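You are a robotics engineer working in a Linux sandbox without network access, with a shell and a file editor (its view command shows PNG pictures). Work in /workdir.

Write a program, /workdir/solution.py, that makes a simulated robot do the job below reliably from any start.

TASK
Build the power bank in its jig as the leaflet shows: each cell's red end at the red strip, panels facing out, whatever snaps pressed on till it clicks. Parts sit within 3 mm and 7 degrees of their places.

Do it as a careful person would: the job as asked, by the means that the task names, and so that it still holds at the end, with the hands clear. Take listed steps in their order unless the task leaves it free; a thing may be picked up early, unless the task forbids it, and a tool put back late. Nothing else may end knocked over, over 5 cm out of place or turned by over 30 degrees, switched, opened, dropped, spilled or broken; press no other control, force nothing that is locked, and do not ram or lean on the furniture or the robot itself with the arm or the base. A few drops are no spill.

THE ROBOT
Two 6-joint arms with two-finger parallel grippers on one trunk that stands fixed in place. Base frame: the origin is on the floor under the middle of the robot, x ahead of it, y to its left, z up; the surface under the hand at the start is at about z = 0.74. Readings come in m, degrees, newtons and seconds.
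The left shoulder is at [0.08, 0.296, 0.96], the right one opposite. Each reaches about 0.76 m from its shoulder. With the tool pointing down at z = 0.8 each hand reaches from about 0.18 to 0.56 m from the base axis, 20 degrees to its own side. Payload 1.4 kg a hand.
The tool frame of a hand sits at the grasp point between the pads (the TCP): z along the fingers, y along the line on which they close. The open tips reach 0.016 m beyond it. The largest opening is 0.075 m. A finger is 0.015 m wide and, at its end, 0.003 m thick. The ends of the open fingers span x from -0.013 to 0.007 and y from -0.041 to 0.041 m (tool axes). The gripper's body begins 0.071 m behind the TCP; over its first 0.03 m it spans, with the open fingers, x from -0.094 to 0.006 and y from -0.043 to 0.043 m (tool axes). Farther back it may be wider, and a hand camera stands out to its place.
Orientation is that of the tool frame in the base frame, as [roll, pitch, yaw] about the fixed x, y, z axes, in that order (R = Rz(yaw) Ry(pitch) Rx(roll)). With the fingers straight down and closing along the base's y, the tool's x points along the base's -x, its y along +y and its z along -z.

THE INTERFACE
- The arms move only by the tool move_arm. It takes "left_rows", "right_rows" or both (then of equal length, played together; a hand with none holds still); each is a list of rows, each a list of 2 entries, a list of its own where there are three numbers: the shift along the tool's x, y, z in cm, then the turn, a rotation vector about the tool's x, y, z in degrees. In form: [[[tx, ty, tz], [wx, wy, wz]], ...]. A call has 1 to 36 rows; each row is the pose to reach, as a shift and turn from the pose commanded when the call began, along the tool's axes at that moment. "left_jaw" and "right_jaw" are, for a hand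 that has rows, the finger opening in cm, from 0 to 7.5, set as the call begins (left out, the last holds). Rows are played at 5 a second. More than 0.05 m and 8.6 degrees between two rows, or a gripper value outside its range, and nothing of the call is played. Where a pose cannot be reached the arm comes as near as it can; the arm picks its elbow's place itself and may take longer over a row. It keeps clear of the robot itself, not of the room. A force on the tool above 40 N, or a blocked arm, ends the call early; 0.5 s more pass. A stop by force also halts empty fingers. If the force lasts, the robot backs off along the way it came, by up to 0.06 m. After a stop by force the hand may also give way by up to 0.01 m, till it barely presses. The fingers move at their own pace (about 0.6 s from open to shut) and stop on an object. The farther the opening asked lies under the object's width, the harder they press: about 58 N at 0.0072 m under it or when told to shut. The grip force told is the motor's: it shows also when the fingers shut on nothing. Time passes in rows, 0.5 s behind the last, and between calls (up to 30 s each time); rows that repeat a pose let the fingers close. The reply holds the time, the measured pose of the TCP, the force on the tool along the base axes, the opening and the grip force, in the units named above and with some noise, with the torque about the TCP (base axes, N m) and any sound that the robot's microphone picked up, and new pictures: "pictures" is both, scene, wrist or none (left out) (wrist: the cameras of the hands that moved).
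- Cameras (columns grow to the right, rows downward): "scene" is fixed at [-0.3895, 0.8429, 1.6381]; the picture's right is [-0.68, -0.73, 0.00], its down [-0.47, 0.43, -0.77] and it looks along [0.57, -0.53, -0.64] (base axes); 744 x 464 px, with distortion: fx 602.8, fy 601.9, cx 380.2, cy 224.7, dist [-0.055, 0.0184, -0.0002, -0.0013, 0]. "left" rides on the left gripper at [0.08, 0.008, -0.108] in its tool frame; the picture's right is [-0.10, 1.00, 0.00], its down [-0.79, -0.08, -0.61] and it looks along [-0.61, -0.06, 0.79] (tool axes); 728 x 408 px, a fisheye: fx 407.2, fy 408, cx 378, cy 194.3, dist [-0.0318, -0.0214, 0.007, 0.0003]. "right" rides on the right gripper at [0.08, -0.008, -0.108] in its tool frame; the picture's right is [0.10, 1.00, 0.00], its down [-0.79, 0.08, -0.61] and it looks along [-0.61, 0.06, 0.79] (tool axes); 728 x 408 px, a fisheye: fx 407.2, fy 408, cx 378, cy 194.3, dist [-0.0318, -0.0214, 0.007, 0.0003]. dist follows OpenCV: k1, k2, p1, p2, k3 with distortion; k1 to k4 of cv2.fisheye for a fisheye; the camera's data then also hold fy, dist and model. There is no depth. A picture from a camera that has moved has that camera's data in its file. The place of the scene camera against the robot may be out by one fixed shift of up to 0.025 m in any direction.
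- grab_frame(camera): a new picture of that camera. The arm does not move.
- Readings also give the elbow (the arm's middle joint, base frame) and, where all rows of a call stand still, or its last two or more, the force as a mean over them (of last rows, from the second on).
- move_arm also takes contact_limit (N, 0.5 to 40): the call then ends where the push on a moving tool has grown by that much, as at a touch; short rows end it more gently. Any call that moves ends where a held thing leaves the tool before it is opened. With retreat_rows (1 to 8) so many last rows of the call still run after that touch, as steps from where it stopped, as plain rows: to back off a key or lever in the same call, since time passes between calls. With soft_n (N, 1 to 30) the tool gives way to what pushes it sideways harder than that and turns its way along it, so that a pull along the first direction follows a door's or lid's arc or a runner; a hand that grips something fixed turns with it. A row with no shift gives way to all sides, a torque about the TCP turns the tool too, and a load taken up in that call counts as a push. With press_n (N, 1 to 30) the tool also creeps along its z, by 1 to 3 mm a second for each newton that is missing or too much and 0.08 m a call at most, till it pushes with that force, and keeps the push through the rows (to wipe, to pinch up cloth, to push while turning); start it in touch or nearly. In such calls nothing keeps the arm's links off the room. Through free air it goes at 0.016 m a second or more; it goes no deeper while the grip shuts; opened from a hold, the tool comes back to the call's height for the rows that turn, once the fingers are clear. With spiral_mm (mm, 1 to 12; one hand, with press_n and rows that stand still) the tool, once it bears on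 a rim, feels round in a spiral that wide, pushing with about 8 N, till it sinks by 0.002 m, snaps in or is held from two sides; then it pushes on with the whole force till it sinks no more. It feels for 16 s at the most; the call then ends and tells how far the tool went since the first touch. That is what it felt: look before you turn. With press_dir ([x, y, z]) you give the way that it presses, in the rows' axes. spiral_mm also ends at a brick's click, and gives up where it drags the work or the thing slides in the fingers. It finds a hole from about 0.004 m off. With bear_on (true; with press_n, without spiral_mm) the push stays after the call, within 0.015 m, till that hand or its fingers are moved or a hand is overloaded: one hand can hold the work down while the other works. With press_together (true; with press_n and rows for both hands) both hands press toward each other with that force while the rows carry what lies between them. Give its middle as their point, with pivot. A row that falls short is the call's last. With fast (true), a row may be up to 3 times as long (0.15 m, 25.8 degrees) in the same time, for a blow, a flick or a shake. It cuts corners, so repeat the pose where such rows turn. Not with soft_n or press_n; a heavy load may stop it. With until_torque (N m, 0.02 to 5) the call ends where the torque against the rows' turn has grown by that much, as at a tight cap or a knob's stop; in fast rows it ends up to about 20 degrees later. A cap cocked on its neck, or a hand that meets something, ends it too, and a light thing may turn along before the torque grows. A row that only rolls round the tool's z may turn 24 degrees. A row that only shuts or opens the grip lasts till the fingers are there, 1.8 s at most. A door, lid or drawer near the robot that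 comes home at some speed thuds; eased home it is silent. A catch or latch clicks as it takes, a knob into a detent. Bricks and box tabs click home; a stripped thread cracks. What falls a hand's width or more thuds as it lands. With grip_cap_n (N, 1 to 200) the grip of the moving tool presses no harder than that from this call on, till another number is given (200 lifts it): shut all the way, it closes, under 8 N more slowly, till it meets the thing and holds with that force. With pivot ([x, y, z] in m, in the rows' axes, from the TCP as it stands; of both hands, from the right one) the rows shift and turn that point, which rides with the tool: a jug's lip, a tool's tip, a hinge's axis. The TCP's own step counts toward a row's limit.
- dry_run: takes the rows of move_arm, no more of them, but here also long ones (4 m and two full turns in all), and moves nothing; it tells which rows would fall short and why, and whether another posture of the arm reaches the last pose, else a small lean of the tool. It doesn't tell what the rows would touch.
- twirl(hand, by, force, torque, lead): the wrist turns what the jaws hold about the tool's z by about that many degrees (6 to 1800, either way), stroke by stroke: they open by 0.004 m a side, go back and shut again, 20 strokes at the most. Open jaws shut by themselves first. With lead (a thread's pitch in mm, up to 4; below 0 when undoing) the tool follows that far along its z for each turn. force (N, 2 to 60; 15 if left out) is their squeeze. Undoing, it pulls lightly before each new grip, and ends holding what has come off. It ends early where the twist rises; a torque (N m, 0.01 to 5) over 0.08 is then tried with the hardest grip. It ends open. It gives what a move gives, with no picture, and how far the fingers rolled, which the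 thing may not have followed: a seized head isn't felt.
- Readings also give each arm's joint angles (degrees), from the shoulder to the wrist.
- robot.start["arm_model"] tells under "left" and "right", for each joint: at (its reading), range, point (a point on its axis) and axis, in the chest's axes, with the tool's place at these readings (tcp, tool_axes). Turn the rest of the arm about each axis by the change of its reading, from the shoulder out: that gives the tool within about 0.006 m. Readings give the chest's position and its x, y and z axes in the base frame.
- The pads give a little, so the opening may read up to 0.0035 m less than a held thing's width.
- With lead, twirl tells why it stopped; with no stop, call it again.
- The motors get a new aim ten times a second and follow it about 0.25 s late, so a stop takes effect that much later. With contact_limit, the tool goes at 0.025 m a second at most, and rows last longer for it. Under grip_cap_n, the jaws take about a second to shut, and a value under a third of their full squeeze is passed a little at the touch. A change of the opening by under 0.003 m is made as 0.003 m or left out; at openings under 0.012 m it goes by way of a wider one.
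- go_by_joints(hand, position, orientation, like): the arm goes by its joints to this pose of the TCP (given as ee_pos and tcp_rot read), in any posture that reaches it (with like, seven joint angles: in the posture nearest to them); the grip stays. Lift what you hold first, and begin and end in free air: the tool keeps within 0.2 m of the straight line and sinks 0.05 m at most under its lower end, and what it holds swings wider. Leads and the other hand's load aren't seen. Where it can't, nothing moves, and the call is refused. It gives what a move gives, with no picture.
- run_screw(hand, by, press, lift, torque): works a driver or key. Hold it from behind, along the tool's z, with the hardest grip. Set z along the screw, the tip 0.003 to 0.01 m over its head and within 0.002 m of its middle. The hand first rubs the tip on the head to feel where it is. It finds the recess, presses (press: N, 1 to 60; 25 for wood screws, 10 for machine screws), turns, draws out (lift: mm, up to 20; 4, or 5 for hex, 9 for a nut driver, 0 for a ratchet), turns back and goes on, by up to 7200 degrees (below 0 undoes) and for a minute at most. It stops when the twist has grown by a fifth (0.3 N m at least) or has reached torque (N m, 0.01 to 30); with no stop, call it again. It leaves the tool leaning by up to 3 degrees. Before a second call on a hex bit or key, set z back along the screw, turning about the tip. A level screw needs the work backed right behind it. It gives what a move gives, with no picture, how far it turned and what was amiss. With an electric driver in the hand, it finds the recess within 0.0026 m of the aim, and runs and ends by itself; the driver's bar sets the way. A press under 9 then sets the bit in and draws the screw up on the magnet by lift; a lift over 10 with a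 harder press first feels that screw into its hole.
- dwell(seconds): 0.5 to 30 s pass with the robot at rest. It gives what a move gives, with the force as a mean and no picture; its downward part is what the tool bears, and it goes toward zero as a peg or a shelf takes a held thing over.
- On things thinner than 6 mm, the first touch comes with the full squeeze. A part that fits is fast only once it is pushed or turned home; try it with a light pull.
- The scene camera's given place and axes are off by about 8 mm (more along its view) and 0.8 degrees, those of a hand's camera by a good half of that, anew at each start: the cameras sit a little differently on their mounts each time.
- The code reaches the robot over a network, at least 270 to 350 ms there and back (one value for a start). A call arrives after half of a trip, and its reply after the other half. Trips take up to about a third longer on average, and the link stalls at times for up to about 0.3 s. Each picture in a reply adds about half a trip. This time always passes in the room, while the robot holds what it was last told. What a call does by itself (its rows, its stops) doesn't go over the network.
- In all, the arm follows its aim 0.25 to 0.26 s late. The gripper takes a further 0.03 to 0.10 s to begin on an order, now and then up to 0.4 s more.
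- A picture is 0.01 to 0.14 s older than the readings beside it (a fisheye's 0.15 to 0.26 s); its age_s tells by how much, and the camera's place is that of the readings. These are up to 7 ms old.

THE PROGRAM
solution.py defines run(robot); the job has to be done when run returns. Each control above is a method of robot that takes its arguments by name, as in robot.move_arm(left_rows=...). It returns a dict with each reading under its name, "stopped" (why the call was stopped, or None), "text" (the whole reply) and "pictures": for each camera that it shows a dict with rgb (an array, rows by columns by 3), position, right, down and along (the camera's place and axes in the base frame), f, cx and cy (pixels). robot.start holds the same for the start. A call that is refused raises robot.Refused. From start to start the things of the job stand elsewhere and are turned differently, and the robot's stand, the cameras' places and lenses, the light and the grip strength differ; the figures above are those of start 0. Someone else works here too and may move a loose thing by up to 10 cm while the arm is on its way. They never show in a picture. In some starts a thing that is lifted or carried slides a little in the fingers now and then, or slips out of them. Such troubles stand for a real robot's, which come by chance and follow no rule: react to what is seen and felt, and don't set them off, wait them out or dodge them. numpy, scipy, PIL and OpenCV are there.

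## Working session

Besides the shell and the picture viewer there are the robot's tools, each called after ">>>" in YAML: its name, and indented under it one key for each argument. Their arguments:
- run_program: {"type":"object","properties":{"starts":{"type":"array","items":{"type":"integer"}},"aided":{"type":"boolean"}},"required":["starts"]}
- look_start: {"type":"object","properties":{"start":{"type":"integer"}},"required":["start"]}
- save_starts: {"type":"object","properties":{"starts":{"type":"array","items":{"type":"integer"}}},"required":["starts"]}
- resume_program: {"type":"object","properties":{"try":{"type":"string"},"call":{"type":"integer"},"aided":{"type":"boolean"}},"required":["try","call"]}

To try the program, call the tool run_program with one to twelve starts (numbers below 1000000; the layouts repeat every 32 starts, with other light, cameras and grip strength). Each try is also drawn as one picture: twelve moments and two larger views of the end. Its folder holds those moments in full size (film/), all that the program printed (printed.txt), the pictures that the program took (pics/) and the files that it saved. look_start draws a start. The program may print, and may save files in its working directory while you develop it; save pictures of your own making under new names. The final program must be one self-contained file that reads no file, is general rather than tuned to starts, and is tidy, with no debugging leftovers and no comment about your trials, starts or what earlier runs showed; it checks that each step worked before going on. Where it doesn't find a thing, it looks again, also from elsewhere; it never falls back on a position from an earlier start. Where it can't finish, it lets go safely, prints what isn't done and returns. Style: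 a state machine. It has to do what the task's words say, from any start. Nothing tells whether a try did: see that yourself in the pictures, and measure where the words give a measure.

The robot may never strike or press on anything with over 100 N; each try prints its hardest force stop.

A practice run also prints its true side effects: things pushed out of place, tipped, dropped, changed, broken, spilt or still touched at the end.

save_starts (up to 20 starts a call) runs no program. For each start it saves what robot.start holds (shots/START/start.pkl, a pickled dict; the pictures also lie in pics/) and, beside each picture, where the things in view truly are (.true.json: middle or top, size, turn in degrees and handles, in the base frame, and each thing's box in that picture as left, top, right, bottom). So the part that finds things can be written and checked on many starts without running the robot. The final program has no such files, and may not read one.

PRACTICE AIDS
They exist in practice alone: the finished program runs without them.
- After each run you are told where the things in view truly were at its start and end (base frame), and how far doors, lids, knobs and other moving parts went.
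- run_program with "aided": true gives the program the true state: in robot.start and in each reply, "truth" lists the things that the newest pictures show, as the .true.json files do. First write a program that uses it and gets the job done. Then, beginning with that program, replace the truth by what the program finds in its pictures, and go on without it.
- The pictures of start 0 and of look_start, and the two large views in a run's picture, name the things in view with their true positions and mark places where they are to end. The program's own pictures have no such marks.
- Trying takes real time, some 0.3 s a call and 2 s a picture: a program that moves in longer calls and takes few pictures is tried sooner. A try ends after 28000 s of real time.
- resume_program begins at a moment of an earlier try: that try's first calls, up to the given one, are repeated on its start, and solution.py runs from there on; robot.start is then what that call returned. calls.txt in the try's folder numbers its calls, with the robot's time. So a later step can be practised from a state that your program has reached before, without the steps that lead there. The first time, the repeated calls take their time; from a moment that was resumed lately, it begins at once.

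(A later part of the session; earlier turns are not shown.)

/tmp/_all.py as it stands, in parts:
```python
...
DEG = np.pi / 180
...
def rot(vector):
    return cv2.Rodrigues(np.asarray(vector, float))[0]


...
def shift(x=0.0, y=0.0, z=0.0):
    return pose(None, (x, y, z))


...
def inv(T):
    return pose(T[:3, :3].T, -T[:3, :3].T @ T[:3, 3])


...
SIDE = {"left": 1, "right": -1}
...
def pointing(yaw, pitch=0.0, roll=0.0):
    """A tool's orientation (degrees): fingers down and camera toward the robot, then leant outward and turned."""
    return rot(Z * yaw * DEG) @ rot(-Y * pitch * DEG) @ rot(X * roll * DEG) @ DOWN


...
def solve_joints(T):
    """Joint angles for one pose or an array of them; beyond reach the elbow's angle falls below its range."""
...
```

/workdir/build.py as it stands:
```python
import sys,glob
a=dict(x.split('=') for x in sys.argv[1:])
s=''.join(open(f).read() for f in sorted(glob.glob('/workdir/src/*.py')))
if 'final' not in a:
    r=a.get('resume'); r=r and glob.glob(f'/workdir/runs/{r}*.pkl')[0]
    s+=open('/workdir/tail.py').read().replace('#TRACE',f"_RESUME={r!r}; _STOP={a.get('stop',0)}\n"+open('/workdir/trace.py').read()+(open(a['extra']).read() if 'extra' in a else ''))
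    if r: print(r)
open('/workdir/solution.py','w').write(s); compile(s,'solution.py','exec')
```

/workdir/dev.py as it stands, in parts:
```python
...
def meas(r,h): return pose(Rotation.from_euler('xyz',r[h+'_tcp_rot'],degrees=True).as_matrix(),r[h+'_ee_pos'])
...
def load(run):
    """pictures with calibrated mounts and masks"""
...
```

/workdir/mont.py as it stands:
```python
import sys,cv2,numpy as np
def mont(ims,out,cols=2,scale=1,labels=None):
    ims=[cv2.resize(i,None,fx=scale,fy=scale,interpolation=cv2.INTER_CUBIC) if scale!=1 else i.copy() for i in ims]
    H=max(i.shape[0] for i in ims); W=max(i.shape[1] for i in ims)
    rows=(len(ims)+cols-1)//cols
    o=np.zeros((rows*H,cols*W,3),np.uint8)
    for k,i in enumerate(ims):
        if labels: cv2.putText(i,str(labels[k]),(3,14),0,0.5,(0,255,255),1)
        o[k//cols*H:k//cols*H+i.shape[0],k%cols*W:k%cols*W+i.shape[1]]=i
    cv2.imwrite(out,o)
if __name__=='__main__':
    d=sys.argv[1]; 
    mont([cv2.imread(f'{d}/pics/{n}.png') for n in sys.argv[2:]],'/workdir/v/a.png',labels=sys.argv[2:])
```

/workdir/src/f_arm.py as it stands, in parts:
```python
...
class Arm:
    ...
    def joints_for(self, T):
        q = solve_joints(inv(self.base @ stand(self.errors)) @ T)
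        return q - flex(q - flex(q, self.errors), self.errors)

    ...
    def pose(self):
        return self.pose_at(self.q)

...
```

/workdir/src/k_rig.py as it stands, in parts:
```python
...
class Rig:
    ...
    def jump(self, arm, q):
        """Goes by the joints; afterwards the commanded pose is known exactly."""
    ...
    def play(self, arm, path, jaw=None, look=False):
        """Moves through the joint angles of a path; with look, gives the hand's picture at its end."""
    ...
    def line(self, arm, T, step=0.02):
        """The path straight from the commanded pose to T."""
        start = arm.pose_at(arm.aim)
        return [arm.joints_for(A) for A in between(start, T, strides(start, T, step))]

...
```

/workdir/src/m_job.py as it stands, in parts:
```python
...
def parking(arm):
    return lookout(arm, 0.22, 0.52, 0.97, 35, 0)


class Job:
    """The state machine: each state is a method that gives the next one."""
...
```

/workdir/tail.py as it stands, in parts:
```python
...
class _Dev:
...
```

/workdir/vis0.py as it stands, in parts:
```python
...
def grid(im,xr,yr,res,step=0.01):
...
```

```bash
cd /workdir && cut -c1-260 runs/010_start18/trace.txt; tail -20 runs/010_start18/printed.txt | cut -c1-300
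```

```text
[14] overview 419.4 -10.2 740.0 trays 2 missing [] 32s
[14] CHOOSE red strip left cost 0.4 final roll 2 pitch 7 at -1 0 17 open 17.3  0s
[15]     fit tray 0.71 n601 d 0.5 1.5 0.9 0.4 0.1 -0.1
[15]   examine 0.72 0.44
[15] inspect red strip left cost 0.4 final roll 3 pitch 7 at -1 0 17 open 17.3 true 541 297 757 y-89 t0 (est 541.3 296.6 756.8) 1s
[17]   settle max 0.8 0.0 0.6 mean -0.8 -0.0 0.6
[18]   grip 0.0 -> 2.5 F 53.3
[20]     fit housing 0.76 n881 d -0.1 -0.4 -0.3 0.0 -0.0 0.0
[20]     fit part 0.60 n36 d 0.1 -0.3 -0.5 -0.8 -0.6 -0.0
[20]   measure err -0.7 -2.5 21.8 -1.2 -0.3 0.3 true 455 8 779 y-90 t1 (est 452.4 8.4 779.8)
[25]   settle max 0.1 0.5 4.3 mean 0.0 -0.5 4.3
[26]     fit housing 0.77 n900 d 0.1 -0.8 -0.5 -0.1 -0.1 -0.1
[26]     fit part 0.59 n37 d 0.0 -0.0 -0.1 -0.2 -0.1 -0.1
[26]   measure err 0.4 0.7 20.6 -0.1 -0.3 0.1 true 458 7 778 y-90 t1 (est 455.0 7.1 778.0)
[31]   settle max 1.0 0.4 1.3 mean 0.6 0.4 -1.3
[32]     fit housing 0.76 n831 d -0.3 0.3 -0.1 -0.0 0.1 -0.0
[32]     fit part 0.49 n19 d 0.1 -0.0 0.1 -0.6 0.1 -0.2
[32]   measure err 0.5 -1.0 11.1 -0.6 -0.0 -0.1 true 456 7 768 y-90 t1 (est 454.0 7.3 768.5)
[37]   settle max 2.5 0.8 0.8 mean -2.4 0.8 -0.5
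[38]   settle max 0.7 0.7 2.2 mean 0.6 0.7 2.0
[39]     fit housing 0.77 n820 d -0.2 0.5 -0.5 0.0 -0.0 0.1
[39]     fit part 0.61 n27 d 0.3 0.0 0.1 -0.4 0.1 0.2
[39]   measure err 0.4 -0.2 5.2 -0.4 0.1 -0.0 true 458 8 762 y-90 t1 (est 454.8 7.8 762.4)
[40]   grip 6.8 -> 7.0 F 0.1
[43]   settle max 1.5 1.4 1.8 mean 1.5 -1.4 1.8
[44]   push -0.0 -0.0 -12.0 moved 0.1 0.9 -2.2 F [-7.5, 4.5, 11.5]
[45]   push -0.0 -0.0 -30.0 moved -1.6 1.5 -5.5 F [-0.2, -0.4, 28.5]
[48]   settle max 1.2 0.4 2.0 mean 1.2 0.4 2.0
[49]   push -0.0 -0.0 -12.0 moved -1.9 0.9 -9.7 F [-5.4, 4.7, 8.2]
[50]   push -0.0 -0.0 -30.0 moved -4.7 3.1 -13.8 F [-3.3, 2.8, 26.8]
[52] check true 456 9 758 y-90 t0 (est 454.6 7.7 757.6)
[52] CHOOSE black strip left cost 0.3 final roll 3 pitch 0 at 0 0 17 open 17.3  0s
[53]     fit tray 0.67 n542 d -0.3 1.4 1.1 0.4 0.3 -0.1
[53]   examine 0.73 0.47
[53] inspect black strip left cost 0.3 final roll 2 pitch -1 at 0 0 17 open 17.3 true 495 296 757 y-89 t0 (est 496.3 294.8 757.0) 0s
[55]   settle max 0.1 0.5 0.1 mean 0.1 -0.5 0.1
[56]   grip 0.0 -> 2.5 F 52.7
[58]     fit housing 0.61 n814 d -1.3 -1.4 0.4 0.2 -0.0 -0.2
[58]     fit part 0.69 n63 d 0.5 -0.4 -0.4 -1.0 -0.5 -0.2
[58]   measure err 1.5 0.1 24.2 -1.2 -0.6 -0.2 true 387 8 783 y-90 t1 (est 384.6 7.9 782.4)
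[63]   settle max 0.6 0.9 2.0 mean 0.6 -0.9 1.8
[64]     fit housing 0.62 n781 d -0.6 -0.9 0.9 0.0 -0.0 -0.1
[64]     fit part 0.65 n42 d -0.1 -0.0 0.3 -0.4 0.3 -0.1
[64]   measure err 0.7 -0.3 17.2 -0.0 0.1 -0.1 true 387 9 776 y-90 t1 (est 384.2 7.7 775.3)
[69]   settle max 0.4 0.8 0.5 mean 0.1 -0.8 -0.3
[70]     fit housing 0.61 n768 d -0.7 -0.0 0.6 0.1 0.1 0.0
[70]     fit part 0.63 n40 d 0.0 -0.0 0.3 -0.1 0.3 -0.0
[70]   measure err 0.2 -0.4 13.8 -0.2 0.1 -0.2 true 387 10 772 y-90 t1 (est 384.8 8.4 771.6)
[75]   settle max 1.3 1.5 1.9 mean 0.7 1.5 -1.6
[76]   settle max 0.3 0.6 2.9 mean 0.2 -0.6 2.6
[77]     fit housing 0.63 n747 d -0.2 0.2 0.5 0.1 -0.0 -0.0
[77]     fit part 0.65 n36 d 0.2 -0.0 0.1 -0.2 0.1 -0.0
[77]   measure err 0.9 -1.4 5.2 0.1 0.0 -0.1 true 386 8 763 y-90 t2 (est 384.0 7.4 763.0)
[78]   grip 6.8 -> 7.1 F 0.0
[81]   settle max 0.4 0.1 1.2 mean -0.4 0.1 1.2
[82]   push -0.0 -0.0 -12.0 moved 0.1 0.0 -1.4 F [0.0, 0.3, 12.0]
[83]   push -0.0 -0.0 -30.0 moved -1.4 1.9 -4.6 F [0.1, 0.9, 28.7]
[86]   settle max 0.5 1.6 1.1 mean 0.5 -1.6 1.1
[87]   push -0.0 -0.0 -12.0 moved 0.3 0.6 -2.1 F [-2.2, -0.1, 11.3]
[88]   push -0.0 -0.0 -30.0 moved -1.3 2.2 -5.2 F [-1.0, 1.2, 28.1]
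[90] check true 387 8 758 y-90 t0 (est 384.7 8.0 757.6)
[90] CHOOSE cell left cost 0.8 final roll 0 pitch 2 at 0 0 12 open 32.0  1s
[91]     fit tray 0.71 n468 d -2.4 1.7 0.4 -0.0 -0.3 -0.1
[91]   examine 0.78 1.00
[91] inspect cell left cost 0.8 final roll 0 pitch -1 at 0 0 12 open 32.0 true 340 537 749 y-152 t0 (est 342.3 537.9 748.2) 0s
[95]   settle max 0.3 1.0 0.4 mean -0.3 -1.0 -0.4
[96]   grip 0.0 -> 16.9 F 53.3
[98]     fit housing 0.62 n900 d 1.7 -0.6 -0.0 0.3 -0.2 -0.0
[98]     fit part 0.40 n95 d 0.1 0.8 0.4 0.6 -0.0 -0.1
[98]   measure err -1.4 1.8 32.1 0.2 0.3 -0.0 true 422 65 791 y-90 t1 (est 420.6 63.5 789.4)
[103]   settle max 1.1 1.6 0.8 mean -1.1 -1.5 0.7
[104]     fit housing 0.63 n900 d 1.8 -1.1 0.1 0.2 -0.1 -0.1
[104]     fit part 0.42 n100 d 0.1 0.2 -0.2 0.1 -0.0 0.0
[104]   measure err 1.8 -0.2 23.0 0.2 -0.1 0.0 true 420 62 783 y-90 t1 (est 419.0 60.2 781.2)
[109]   settle max 1.3 1.5 1.1 mean -1.2 1.3 -0.9
[110]     fit housing 0.64 n900 d 1.1 -0.4 -0.1 0.2 -0.2 0.0
[110]     fit part 0.42 n99 d -0.0 -0.2 0.4 -0.3 0.0 -0.0
[110]   measure err -0.4 -2.0 19.5 -0.6 0.2 0.2 true 419 64 779 y-90 t0 (est 418.1 62.9 776.9)
[115]   settle max 0.3 0.2 1.8 mean 0.3 0.1 -1.7
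[116]   settle max 1.5 2.0 3.6 mean 1.4 -1.8 3.3
[117]     fit housing 0.63 n900 d 0.4 -0.3 0.1 0.1 -0.2 0.1
[117]     fit part 0.40 n79 d 0.0 0.3 -0.4 0.2 -0.0 -0.1
[117]   measure err 2.9 1.5 6.3 0.8 -0.4 0.1 true 422 61 766 y-90 t1 (est 421.1 60.2 764.6)
[118]   grip 21.5 -> 21.8 F 0.1
[121]   settle max 0.8 1.3 1.4 mean 0.8 -1.3 1.4
[122]   push -0.0 -0.0 -12.0 moved 0.8 0.7 -1.5 F [4.6, -2.1, 12.6]
[123]    !! heard: snap
[123]   push -0.0 -0.0 -30.0 moved -2.1 1.6 -4.8 F [-1.3, 0.7, 29.2]
[125] check true 421 63 758 y-90 t45 (est 420.1 63.0 758.0)
[125] CHOOSE cell left cost 0.9 final roll -5 pitch -8 at 0 1 12 open 32.0  1s
[126]   examine 0.73 1.00
[126] inspect cell left cost 0.9 final roll -1 pitch -9 at 0 1 12 open 32.0 true 215 134 749 y-133 t0 (est 214.3 132.3 749.0) 0s
[130]   settle max 0.9 0.3 0.2 mean 0.9 0.3 0.2
[131]   grip 0.0 -> 16.9 F 52.8
[133]     fit housing 0.60 n900 d 1.2 -2.2 -0.2 0.1 0.1 -0.1
[133]     fit part 0.44 n73 d 0.1 2.0 0.1 1.8 -0.1 0.2
[133]   measure err 1.0 3.3 29.7 1.8 0.2 0.2 true 423 40 790 y-90 t2 (est 419.2 38.8 787.5)
[138]   settle max 2.2 0.6 0.9 mean 2.1 -0.5 0.4
[139]     fit housing 0.61 n900 d 0.8 -1.2 0.3 0.0 -0.1 0.1
[139]     fit part 0.41 n72 d -0.0 0.2 -0.4 0.8 0.0 -0.1
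[139]   measure err 0.8 1.3 21.9 1.4 -0.3 -0.3 true 421 41 782 y-90 t1 (est 419.9 39.4 780.5)
[144]   settle max 1.4 0.2 1.8 mean 1.4 -0.0 1.7
[145]     fit housing 0.61 n900 d 1.1 -1.4 0.1 -0.0 0.0 -0.0
[145]     fit part 0.41 n71 d 0.0 0.0 -0.1 0.2 -0.0 -0.1
[145]   measure err -0.3 1.6 21.3 0.4 -0.2 -0.2 true 422 42 782 y-90 t1 (est 420.2 40.1 779.5)
[150]   settle max 1.9 1.3 0.9 mean 1.8 -1.2 0.6
[151]   settle max 1.1 0.3 1.9 mean 1.1 -0.2 1.8
[152]     fit housing 0.58 n900 d 0.6 -0.8 0.4 -0.0 -0.1 0.1
[152]     fit part 0.39 n60 d -0.0 0.1 -0.1 -0.5 0.0 -0.2
[152]   measure err 0.8 0.8 4.8 -0.3 0.0 -0.2 true 421 41 765 y-90 t0 (est 419.8 39.5 763.2)
[153]   grip 21.5 -> 21.8 F 0.0
[156]   settle max 1.1 1.1 0.9 mean 1.1 -1.1 0.9
[157]   push -0.0 -0.0 -12.0 moved -0.3 0.4 -2.2 F [2.5, -1.6, 13.0]
[158]    !! heard: snap
[158]   push -0.0 -0.0 -30.0 moved -2.8 1.7 -5.3 F [-0.5, -0.4, 28.4]
[160] check true 421 41 758 y-90 t27 (est 419.8 40.8 758.0)
```

View /workdir/runs/010_start18/film.png

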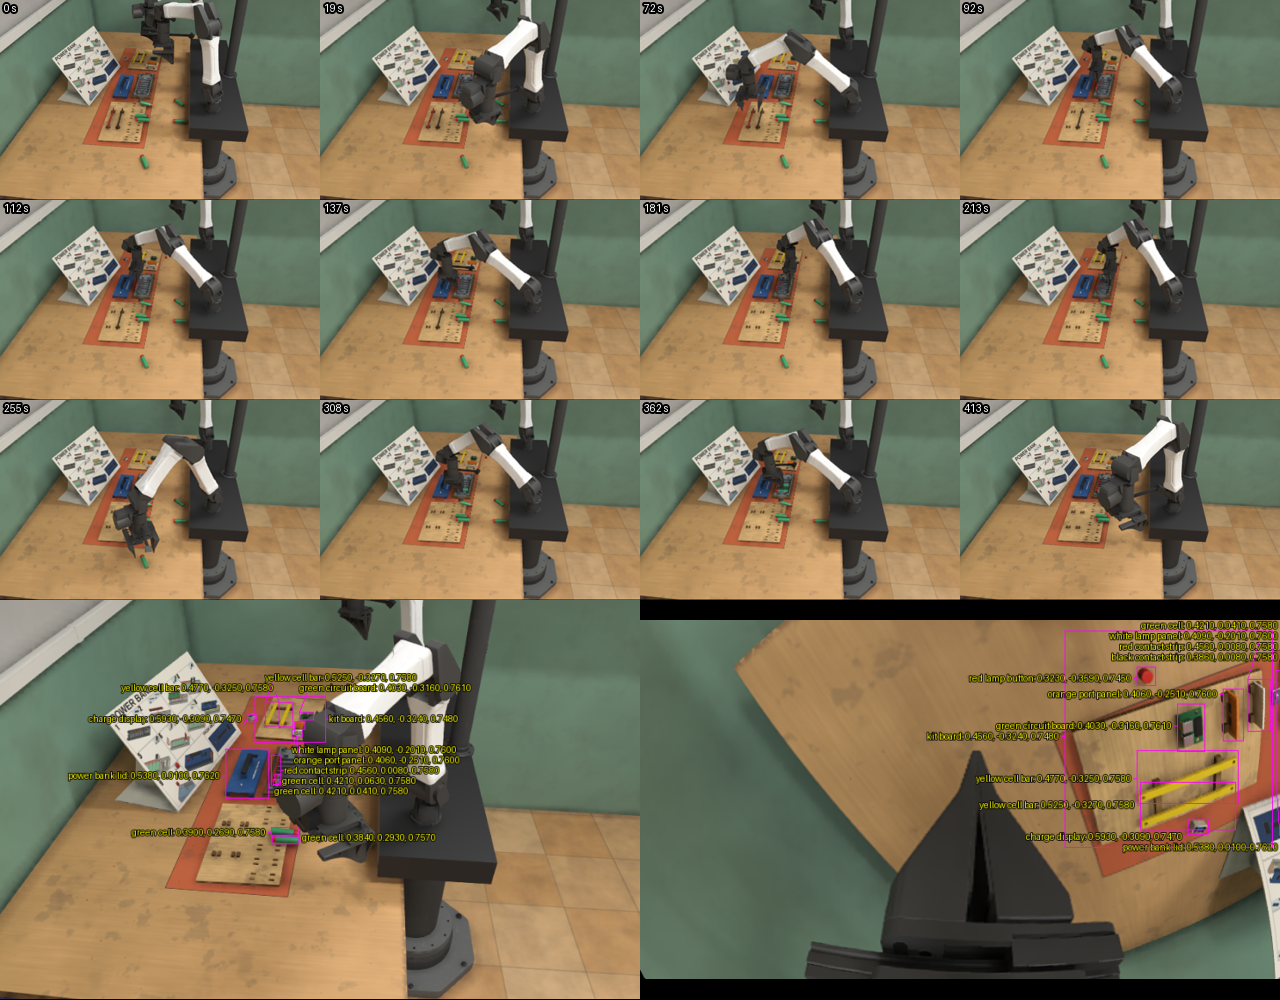

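```bash
cd /workdir && python3 - <<'E'
import pickle
L=pickle.load(open('runs/010_start18/log.pkl','rb'))
print(L[122][2]['text']); print([k for k in L[122][2]])
print(L[122][2].get('heard'))
E
tail -5 runs/010_start18/calls.txt | cut -c1-200; ls ex; cat dev.py | head -60
```

```text
t: 323.1
left_ee_pos: [0.4162, 0.0647, 0.7801]
left_tcp_rot: [176.8, -0.6, 177.1]
left_contact_force: [-1.3, 0.7, 29.2]
left_ft_torque: [-0.07, 0.0, 0.02]
left_width: 0.0
left_gripper_force: 40.8
left_joint angles: [31.6, 55.7, 0.0, 68.8, 57.6, 92.5, 28.7]
left_elbow: [0.2632, 0.1751, 1.1089]
right_ee_pos: [0.2228, -0.5192, 0.9723]
right_tcp_rot: [-179.4, -0.1, 145.0]
right_contact_force: [-0.4, 1.0, 0.4]
right_ft_torque: [-0.01, -0.02, 0.01]
right_width: 0.0
right_gripper_force: 41.0
right_joint angles: [-50.5, 9.3, 0.0, 96.2, 74.4, 90.6, -15.5]
right_elbow: [0.1, -0.348, 1.2198]
left joints allow a turn about the tool's z of: [150.0, -90.0]
chest position: [-0.0004, -0.0, 0.9603]
chest axes: [[1.0, 0.0, 0.0004], [0.0, 1.0, 0.0], [-0.0004, 0.0, 1.0]]
heard: snap
['stopped', 'text', 't', 'left_ee_pos', 'left_tcp_rot', 'left_contact_force', 'left_ft_torque', 'left_width', 'left_gripper_force', 'left_joint angles', 'left_elbow', 'right_ee_pos', 'right_tcp_rot', 'right_contact_force', 'right_ft_torque', 'right_width', 'right_gripper_force', 'right_joint angles', 'right_elbow', "left joints allow a turn about the tool's z of", 'chest position', 'chest axes', 'heard', 'truth', 'pictures']
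snap
157 399.7 s move_arm
158 402.3 s move_arm
159 404.4 s move_arm
160 407.4 s move_arm
161 412.8 s move_arm
base.py
e1.py
e2.py
e3.py
e4.py
e5.py
e6.py
import sys,glob,pickle,time,os,json
_src=''.join(open(f).read() for f in sorted(glob.glob('/workdir/src/*.py')))
open('/tmp/_all.py','w').write(_src)
exec(compile(_src,'/tmp/_all.py','exec'),globals())
from mont import mont
np.set_printoptions(precision=4, suppress=True, linewidth=170)
def camT(p): 
    R=np.stack([p['right'],p['down'],p['along']],1); u,_,v=np.linalg.svd(R); return pose(u@v,p['position'])
def meas(r,h): return pose(Rotation.from_euler('xyz',r[h+'_tcp_rot'],degrees=True).as_matrix(),r[h+'_ee_pos'])
def pics(run):
    L=pickle.load(open(f'/workdir/runs/{run}/log.pkl','rb')); o=[]
    last=None
    for r in L:
        if 'left_ee_pos' in r: last=r
        for c,p in (r.get('pictures') or {}).items():
            p['cam']=c; p['tag']=r.get('tag','start'); p['r']=last; p['truth']=r.get('truth'); o.append(p)
    return o
def overlay(pic,edge_sets,s=2,crop=None,gain=1.0,flip=True,pad=25):
    im=np.clip(pic.rgb[...,::-1].astype(np.float32)*gain,0,255).astype(np.uint8)
    im=cv2.resize(im,None,fx=s,fy=s,interpolation=cv2.INTER_CUBIC)
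    cols=[(0,255,0),(255,255,0),(255,0,255),(0,255,255)]
    allp=[]
    for k,e in enumerate(edge_sets):
        px=e if isinstance(e,np.ndarray) else e.pixels
        allp.append(px)
        for u,v in px:
            x,y=int(round((u+.5)*s-.5)),int(round((v+.5)*s-.5))
            im[max(y,0):y+(1 if s<2.5 else 2),max(x,0):x+(1 if s<2.5 else 2)]=cols[k%4]
    if crop is True:
        a=np.vstack(allp); lo=np.maximum(a.min(0)-pad,0); hi=a.max(0)+pad
        crop=(lo[0],hi[0],lo[1],hi[1])
    if crop is not None: im=im[int(crop[2]*s):int(crop[3]*s),int(crop[0]*s):int(crop[1]*s)]
    return np.ascontiguousarray(im[::-1,::-1] if flip else im)
from functools import lru_cache
@lru_cache(5)
def load(run):
    """pictures with calibrated mounts and masks"""
    P=pics(run); mounts={}
    for h in SIDE:
        l=[(Picture(p),p['r'][h+'_width']) for p in P if p['cam']==h and (p['tag'] in('jaw 4.5','jaw 7.5') or p['tag']=='start')]
        mounts[h]=find_mount(h,l)[0]
    for p in P:
        h=p['cam']
        if h in SIDE:
            p['mount']=mounts[h]; p['C']=meas(p['r'],h)@mounts[h]
    return P
def getpic(p):
    pic=Picture(p); hide_fingers(pic,inv(p['mount']),p['cam'],p['r'][p['cam']+'_width']); return pic
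def fitparams(make,par,free,views,iters=6,sig=3.0,cov=None,wd0=3,others=lambda i,T:()):
    """views: list of [pic,T,up,prior,cov]"""
    from scipy.spatial import cKDTree
    par=dict(par); p0=dict(par)
    for it in range(iters):
        S=make(par); Sd=[make({**par,k:par[k]+1e-4}) for k in free]; n=len(free); N=n+6*len(views)
        H=np.zeros((N,N)); b=np.zeros(N); sc=[]
        for i,v in enumerate(views):
            pic,T,up,pr,cv=v; I=np.linalg.inv(cv); sl=slice(n+6*i,n+6*i+6); H[sl,sl]+=I; b[sl]+=I@to_twist(inv(T)@pr)
            e=visible_edges(pic,S,T,up,others(i,T),limit=3000)
            if len(e.points)<8: continue
            eye=inv(T)[:3,3]; A=S.edges(eye)[0]; idx=cKDTree(A).query(e.points)[1]
```

```bash
cd /workdir && cat > aims.py <<'E'
from dev import *
def aims(run):
    L=pickle.load(open(f'/workdir/runs/{run}/log.pkl','rb')); cmd={}; out=[]
    for n,(name,k,r) in enumerate(L):
        for h in SIDE:
            base=shift(0.06,0.3*SIDE[h],0.96)
            qm=solve_joints(inv(base)@meas(r,h))
            if name=='go_by_joints' and k['hand']==h:
                cmd[h]=pose(Rotation.from_euler('xyz',k['orientation'],degrees=True).as_matrix(),k['position'])
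                out.append((n+1,h,solve_joints(inv(base)@cmd[h])[None],qm,r,k))
            elif name=='move_arm' and h+'_rows' in k and h in cmd:
                Ts=[cmd[h]@pose(rot(np.array(w)*DEG),np.array(t)/100) for t,w in k[h+'_rows']]
                cmd[h]=Ts[-1]
                out.append((n+1,h,solve_joints(inv(base)@np.array(Ts)),qm,r,k))
    return out
if __name__=='__main__':
    np.set_printoptions(precision=2,suppress=True,floatmode='fixed',sign=' ')
    pa=pq=None
    for n,h,A,qm,r,k in aims(sys.argv[1]):
        if int(sys.argv[2])<=n<=int(sys.argv[3]):
            print(n,len(A),'daim',(A[-1]-pa)/DEG,'dq',(qm-pq)/DEG,'q-aim',(qm-A[-1])/DEG,f"t{r['t']}")
        pa,pq=A[-1],qm
E
python3 aims.py 010_start18 20 40; python3 aims.py 010_start18 133 152
```

```text
20 19 daim [-34.78  10.72 -21.48   9.54  -1.01 -33.40] dq [-34.82   9.88 -20.60   9.21  -0.98 -33.83] q-aim [-0.06  0.04  0.62 -0.22  0.06 -0.39] t86.0
21 9 daim [-0.33 -0.15  2.36 -2.53 -0.94 -0.35] dq [-0.09 -0.20  1.90 -2.48 -0.96 -0.02] q-aim [ 0.18 -0.01  0.16 -0.17  0.05 -0.07] t89.0
22 4 daim [-0.18  0.01 -0.16  0.17 -0.05  0.07] dq [-0.31  0.39 -1.07  0.76 -0.06  0.40] q-aim [ 0.06  0.37 -0.75  0.42  0.04  0.26] t90.6
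23 4 daim [ 0.13 -0.38  0.91 -0.59  0.01 -0.33] dq [ 0.04 -0.46  1.70 -1.04  0.01 -0.45] q-aim [-0.03  0.29  0.04 -0.04  0.04  0.14] t92.2
24 4 daim [ 0.08  0.08 -0.79  0.46 -0.00  0.12] dq [ 0.12  0.10 -0.68  0.35 -0.17  0.11] q-aim [ 0.01  0.31  0.15 -0.14 -0.13  0.13] t93.9
25 4 daim [-0.03 -0.02 -0.11  0.11  0.17  0.01] dq [-0.04 -0.14 -0.85  0.95  0.22 -0.05] q-aim [-0.00  0.18 -0.59  0.70 -0.08  0.07] t95.5
26 1 daim [ 0.00  0.00  0.00  0.00  0.00  0.00] dq [ 0.03 -0.02  0.02 -0.06  0.08  0.03] q-aim [ 0.03  0.17 -0.57  0.64  0.00  0.10] t96.5
27 8 daim [-0.09  0.21  1.24 -1.41 -0.18 -0.02] dq [-0.10  0.19  1.67 -1.95 -0.07 -0.11] q-aim [ 0.02  0.15 -0.14  0.10  0.12  0.01] t99.3
28 4 daim [-0.02  0.04 -0.45  0.60 -0.19  0.06] dq [ 0.05  0.33 -0.55  0.64 -0.05  0.17] q-aim [ 0.09  0.44 -0.24  0.15  0.26  0.12] t100.9
29 4 daim [-0.07 -0.29  0.10 -0.05 -0.14 -0.11] dq [-0.11 -0.40  0.12 -0.05 -0.24 -0.12] q-aim [ 0.05  0.34 -0.22  0.14  0.15  0.11] t102.6
30 4 daim [ 0.04  0.10 -0.02  0.01  0.10  0.01] dq [-0.05  0.23 -0.50  0.43  0.12  0.05] q-aim [-0.04  0.46 -0.69  0.57  0.17  0.15] t104.2
31 4 daim [ 0.09 -0.12  0.47 -0.43 -0.02 -0.04] dq [ 0.17 -0.18  0.86 -0.92 -0.05 -0.24] q-aim [ 0.04  0.41 -0.30  0.08  0.13 -0.04] t105.9
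32 1 daim [ 0.00  0.00  0.00  0.00  0.00  0.00] dq [-0.11  0.20 -0.18  0.12 -0.02 -0.00] q-aim [-0.07  0.61 -0.48  0.19  0.11 -0.05] t106.9
33 5 daim [-0.15 -0.58  1.05 -0.82 -0.44 -0.09] dq [-0.07 -0.59  1.23 -0.79 -0.50 -0.26] q-aim [ 0.01  0.60 -0.30  0.22  0.06 -0.22] t109.0
34 4 daim [ 0.03 -0.19 -0.00 -0.15  0.07  0.18] dq [ 0.06 -1.11  1.45 -0.96  0.06  0.53] q-aim [ 0.04 -0.32  1.16 -0.60  0.04  0.13] t110.6
35 4 daim [-0.03  0.92 -1.46  0.82  0.02 -0.35] dq [-0.12  1.41 -2.89  1.45 -0.17 -0.41] q-aim [-0.05  0.16 -0.28  0.04 -0.14  0.07] t112.3
36 4 daim [ 0.09 -0.49  1.44 -0.63  0.19  0.06] dq [ 0.19 -0.18  0.89 -0.50  0.41  0.09] q-aim [ 0.06  0.46 -0.83  0.17  0.08  0.09] t113.9
37 4 daim [-0.10 -0.30  0.55 -0.13 -0.22 -0.03] dq [-0.19 -0.31  0.69  0.25 -0.16 -0.05] q-aim [-0.02  0.45 -0.69  0.54  0.13  0.07] t115.5
38 14 daim [ 0.07  0.69  0.85 -2.04 -0.06  0.01] dq [ 0.20  0.34  1.06 -2.03  0.03  0.07] q-aim [ 0.11  0.11 -0.48  0.54  0.21  0.12] t119.3
39 1 daim [ 0.00  0.00  0.00  0.00  0.00  0.00] dq [-0.10 -0.01 -0.02  0.04  0.00  0.00] q-aim [ 0.01  0.09 -0.50  0.58  0.21  0.12] t120.3
40 1 daim [ 0.00  0.00  0.00  0.00  0.00  0.00] dq [-0.05 -0.06  0.86 -0.73 -0.08  0.05] q-aim [-0.04  0.03  0.35 -0.15  0.14  0.18] t122.1
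133 25 daim [ 13.99  40.13 -80.11  36.69   1.88 -29.43] dq [ 13.67  40.01 -80.73  37.37   1.70 -29.70] q-aim [-0.36  0.46 -0.51  0.15 -0.26 -0.40] t351.5
134 10 daim [-0.11  2.34 -2.02  1.27  0.79  0.23] dq [ 0.26  2.20 -1.56  0.86  0.96  0.67] q-aim [ 0.01  0.32 -0.05 -0.26 -0.09  0.04] t354.8
135 4 daim [-0.01 -0.32  0.05  0.26  0.09 -0.04] dq [-0.11 -0.59  0.50 -0.08  0.11  0.08] q-aim [-0.08  0.04  0.40 -0.60 -0.07  0.16] t356.4
136 4 daim [ 0.09  0.28 -0.45  0.34 -0.02 -0.12] dq [ 0.16  0.92 -2.52  1.86 -0.04 -0.22] q-aim [-0.01  0.69 -1.67  0.91 -0.09  0.07] t358.0
137 4 daim [-0.07 -0.65  1.60 -1.51  0.02  0.10] dq [-0.09 -0.25  1.45 -1.39  0.11  0.10] q-aim [-0.03  1.09 -1.81  1.03 -0.01  0.07] t359.6
138 4 daim [ 0.02 -0.40 -0.00 -0.12 -0.09 -0.00] dq [ 0.11 -0.99  1.49 -1.17 -0.05  0.16] q-aim [ 0.06  0.50 -0.32 -0.01  0.03  0.23] t361.3
139 1 daim [ 0.00  0.00  0.00  0.00  0.00  0.00] dq [ 0.03  0.09 -0.13  0.12  0.04  0.03] q-aim [ 0.08  0.59 -0.45  0.12  0.07  0.27] t362.3
140 6 daim [ 0.21  2.34 -3.70  2.83  0.51 -0.00] dq [ 0.07  2.67 -4.74  3.44  0.23 -0.22] q-aim [-0.05  0.92 -1.49  0.73 -0.21  0.04] t364.8
141 4 daim [ 0.11 -0.42  0.88 -0.74  0.24  0.19] dq [ 0.10 -0.49  1.18 -0.88  0.32  0.19] q-aim [-0.06  0.84 -1.18  0.59 -0.13  0.05] t366.4
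142 4 daim [ 0.01  0.07 -0.02  0.14 -0.08 -0.00] dq [-0.16  0.45 -1.21  0.72 -0.13 -0.06] q-aim [-0.22  1.22 -2.38  1.18 -0.18 -0.01] t368.1
143 4 daim [ 0.16 -0.36  0.02 -0.59  0.05  0.06] dq [ 0.34 -1.13  1.87 -1.64  0.19 -0.02] q-aim [-0.04  0.44 -0.53  0.12 -0.04 -0.09] t369.7
144 4 daim [-0.18  0.76 -0.67  1.05 -0.14  0.08] dq [-0.13  1.04 -1.68  1.64 -0.19  0.34] q-aim [ 0.01  0.73 -1.53  0.71 -0.09  0.17] t371.4
145 1 daim [ 0.00  0.00  0.00  0.00  0.00  0.00] dq [ 0.00  0.01  0.03 -0.04  0.00  0.00] q-aim [ 0.01  0.73 -1.50  0.67 -0.09  0.17] t372.4
146 6 daim [-0.09  0.36 -0.31  0.01  0.09 -0.31] dq [ 0.01 -0.33  1.83 -1.17  0.27 -0.45] q-aim [ 0.11  0.05  0.64 -0.51  0.09  0.02] t374.9
147 4 daim [-0.10  0.68 -1.84  1.22 -0.18  0.15] dq [-0.26  1.49 -3.75  2.39 -0.25 -0.05] q-aim [-0.05  0.86 -1.27  0.66  0.02 -0.18] t376.5
148 4 daim [ 0.16 -0.82  1.84 -1.17  0.07  0.20] dq [-0.10 -1.06  2.45 -1.56  0.08  0.29] q-aim [-0.30  0.61 -0.66  0.27  0.02 -0.09] t378.2
149 4 daim [ 0.25  0.25 -0.54  0.38 -0.00 -0.09] dq [ 0.51  0.72 -1.84  1.04 -0.08  0.20] q-aim [-0.04  1.09 -1.95  0.92 -0.06  0.20] t379.9
150 4 daim [-0.26 -0.47  0.54 -0.65  0.08 -0.29] dq [-0.28 -0.83  1.69 -1.33  0.05 -0.41] q-aim [-0.06  0.73 -0.80  0.25 -0.09  0.08] t381.5
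151 20 daim [-0.00  1.28  1.25 -1.89  0.03  0.10] dq [ 0.04  1.27  0.79 -1.61  0.01  0.08] q-aim [-0.01  0.72 -1.26  0.53 -0.12  0.06] t386.3
152 1 daim [ 0.00  0.00  0.00  0.00  0.00  0.00] dq [ 0.00  0.01  0.02 -0.03  0.00  0.00] q-aim [-0.01  0.74 -1.24  0.49 -0.12  0.06] t387.3
```

```bash
cd /workdir && cat > ex/f1.py <<'E'
def _exp(self):
    rig=self.rig; out=[]
    for arm in sorted(rig.arms, key=lambda arm: -abs(arm.pose[1, 3])):
        rig.jump(arm, arm.joints_for(parking(arm)))
    arm=rig.arms[0]
    def rec(tag,path):
        rig.play(arm,path); out.append((tag,np.array(path),arm.q,np.delete(_Dev.last['left_joint angles'],2),_Dev.last['t'],_Dev.last['left_contact_force']))
    T=pose(pointing(0),(0.43,0.04,0.85))
    rig.play(arm,rig.line(arm,T,0.03)+[arm.joints_for(T)]*3)
    q0=arm.aim; sg=np.array([1,1,-1,1,1,1.])
    s=0
    for d in [1]*12+[-1]*24+[1]*16:
        s+=d; rec('stair',[q0+sg*s*0.15*DEG])
    for i in range(4): rec('wait',[arm.aim])
    rng=np.random.default_rng(0)
    for i in range(40):
        rec('rand',[q0+rng.normal(size=6)*0.7*DEG])
        if i%4==0: rec('wait',[arm.aim])
    for i in range(20):
        q=q0+rng.normal(size=6)*0.7*DEG
        rec('slow',list(np.linspace(arm.aim,q,6)[1:]))
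    for i in range(16):
        q=q0+rng.normal(size=6)*0.5*DEG
        rec('decay',[q+sg*a*DEG*(-1)**k for k,a in enumerate([.8,.7,.6,.5,.4,.3,.2,.1,0])])
    _pk.dump(out,open('out.pkl','wb'))
Job.overview=_exp
E
python3 build.py extra=ex/f1.py
```

```text
(no output)
```

>>> run_program:
  starts: [18]
  aided: true

```text
start 18: the program ran to its end; ended at 200 s after 145 calls; force stops 0; side effects: none; picture: runs/011_start18/film.png
truly, at the start (base frame, m): black contact strip middle [0.495, 0.296, 0.757], turned -89.0 degrees; red contact strip middle [0.541, 0.297, 0.757], turned -89.0 degrees; white lamp panel middle [0.409, -0.201, 0.76], turned -93.0 degrees; orange port panel middle [0.406, -0.251, 0.76], turned -93.0 degrees; green circuit board middle [0.403, -0.316, 0.761], turned -93.0 degrees; green cell middle [0.34, 0.537, 0.749], turned -152.0 degrees; green cell middle [0.205, 0.276, 0.749], turned -83.0 degrees; green cell middle [0.384, 0.293, 0.757], turned -90.0 degrees; green cell middle [0.39, 0.269, 0.758], turned 91.0 degrees; green cell middle [0.215, 0.134, 0.749], turned -133.0 degrees; green cell middle [0.383, 0.17, 0.757], turned 100.0 degrees; charge display middle [0.593, -0.309, 0.747], turned 149.0 degrees; yellow cell bar middle [0.477, -0.325, 0.758], turned -93.0 degrees; yellow cell bar middle [0.525, -0.327, 0.758], turned -93.0 degrees; power bank lid middle [0.538, 0.01, 0.762], turned -90.0 degrees; red lamp button middle [0.323, -0.359, 0.745], turned -1.0 degrees
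truly, at the end (base frame, m): black contact strip middle [0.495, 0.296, 0.757], turned -89.0 degrees; red contact strip middle [0.541, 0.297, 0.757], turned -89.0 degrees; white lamp panel middle [0.409, -0.201, 0.76], turned -93.0 degrees; orange port panel middle [0.406, -0.251, 0.76], turned -93.0 degrees; green circuit board middle [0.403, -0.316, 0.761], turned -93.0 degrees; green cell middle [0.34, 0.537, 0.749], turned -152.0 degrees; green cell middle [0.205, 0.276, 0.749], turned -83.0 degrees; green cell middle [0.384, 0.293, 0.757], turned -90.0 degrees; green cell middle [0.39, 0.269, 0.758], turned 91.0 degrees; green cell middle [0.215, 0.134, 0.749], turned -133.0 degrees; green cell middle [0.383, 0.17, 0.757], turned 100.0 degrees; charge display middle [0.593, -0.309, 0.747], turned 149.0 degrees; yellow cell bar middle [0.477, -0.325, 0.758], turned -93.0 degrees; yellow cell bar middle [0.525, -0.327, 0.758], turned -93.0 degrees; power bank lid middle [0.538, 0.01, 0.762], turned -90.0 degrees; red lamp button middle [0.323, -0.359, 0.745], turned -1.0 degrees
```

```bash
cd /workdir && cat > t.py <<'E'
from dev import *
import matplotlib; matplotlib.use('Agg'); import matplotlib.pyplot as plt
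O=pickle.load(open(f'runs/{sys.argv[1]}/out.pkl','rb'))
A=np.array([o[1][-1] for o in O])/DEG; Q=np.array([o[2] for o in O])/DEG
fig,ax=plt.subplots(6,1,figsize=(14,11))
for j in range(6):
    ax[j].plot(A[:,j]-A[0,j],'k.-',lw=.5); ax[j].plot(Q[:,j]-A[0,j],'r.-',lw=.5); ax[j].plot(Q[:,j]-A[:,j]-2.5,'b.-',lw=.5); ax[j].grid()
plt.tight_layout(); plt.savefig('v/a.png',dpi=90)
E
python3 t.py 011_start18
```

```text
Traceback (most recent call last):
  File "/workdir/t.py", line 2, in <module>
    import matplotlib; matplotlib.use('Agg'); import matplotlib.pyplot as plt
    ^^^^^^^^^^^^^^^^^
ModuleNotFoundError: No module named 'matplotlib'
```

View /workdir/v/a.png

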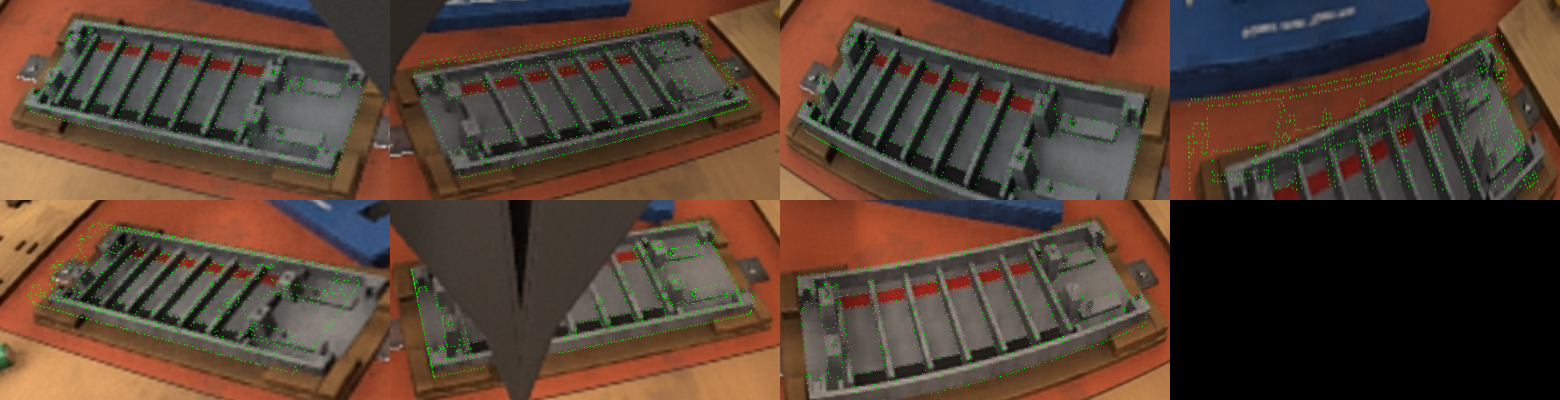

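```bash
cd /workdir && cat > plot.py <<'E'
import numpy as np, cv2
def plot(panels,path,W=1300,H=150,grid=0.5):
    im=np.full((H*len(panels),W,3),255,np.uint8); cols=[(0,0,0),(0,0,255),(255,0,0),(0,150,0)]
    for k,ss in enumerate(panels):
        lo=min(np.min(s) for s in ss); hi=max(np.max(s) for s in ss); n=len(ss[0])
        y=lambda v:int(k*H+H-5-(v-lo)/(hi-lo+1e-9)*(H-10))
        for g in np.arange(np.ceil(lo/grid),hi/grid): cv2.line(im,(0,y(g*grid)),(W,y(g*grid)),(150,150,150) if g==0 else (225,225,225),1)
        for s,c in zip(ss,cols):
            p=np.array([(int(5+i*(W-10)/max(n-1,1)),y(v)) for i,v in enumerate(s)],np.int32)
            cv2.polylines(im,[p],False,c,1,cv2.LINE_AA)
            for q in p: cv2.circle(im,tuple(map(int,q)),2,c,-1)
        cv2.line(im,(0,k*H),(W,k*H),(0,0,0),1)
    cv2.imwrite(path,im)
E
cat > t.py <<'E'
from dev import *
from plot import plot
O=pickle.load(open(f'runs/{sys.argv[1]}/out.pkl','rb'))
A=np.array([o[1][-1] for o in O])/DEG; Q=np.array([o[2] for o in O])/DEG
plot([[A[:,j]-A[0,j],Q[:,j]-A[0,j],Q[:,j]-A[:,j]-2.5] for j in range(6)],'v/a.png',H=170)
E
python3 t.py 011_start18
```

```text
(no output)
```

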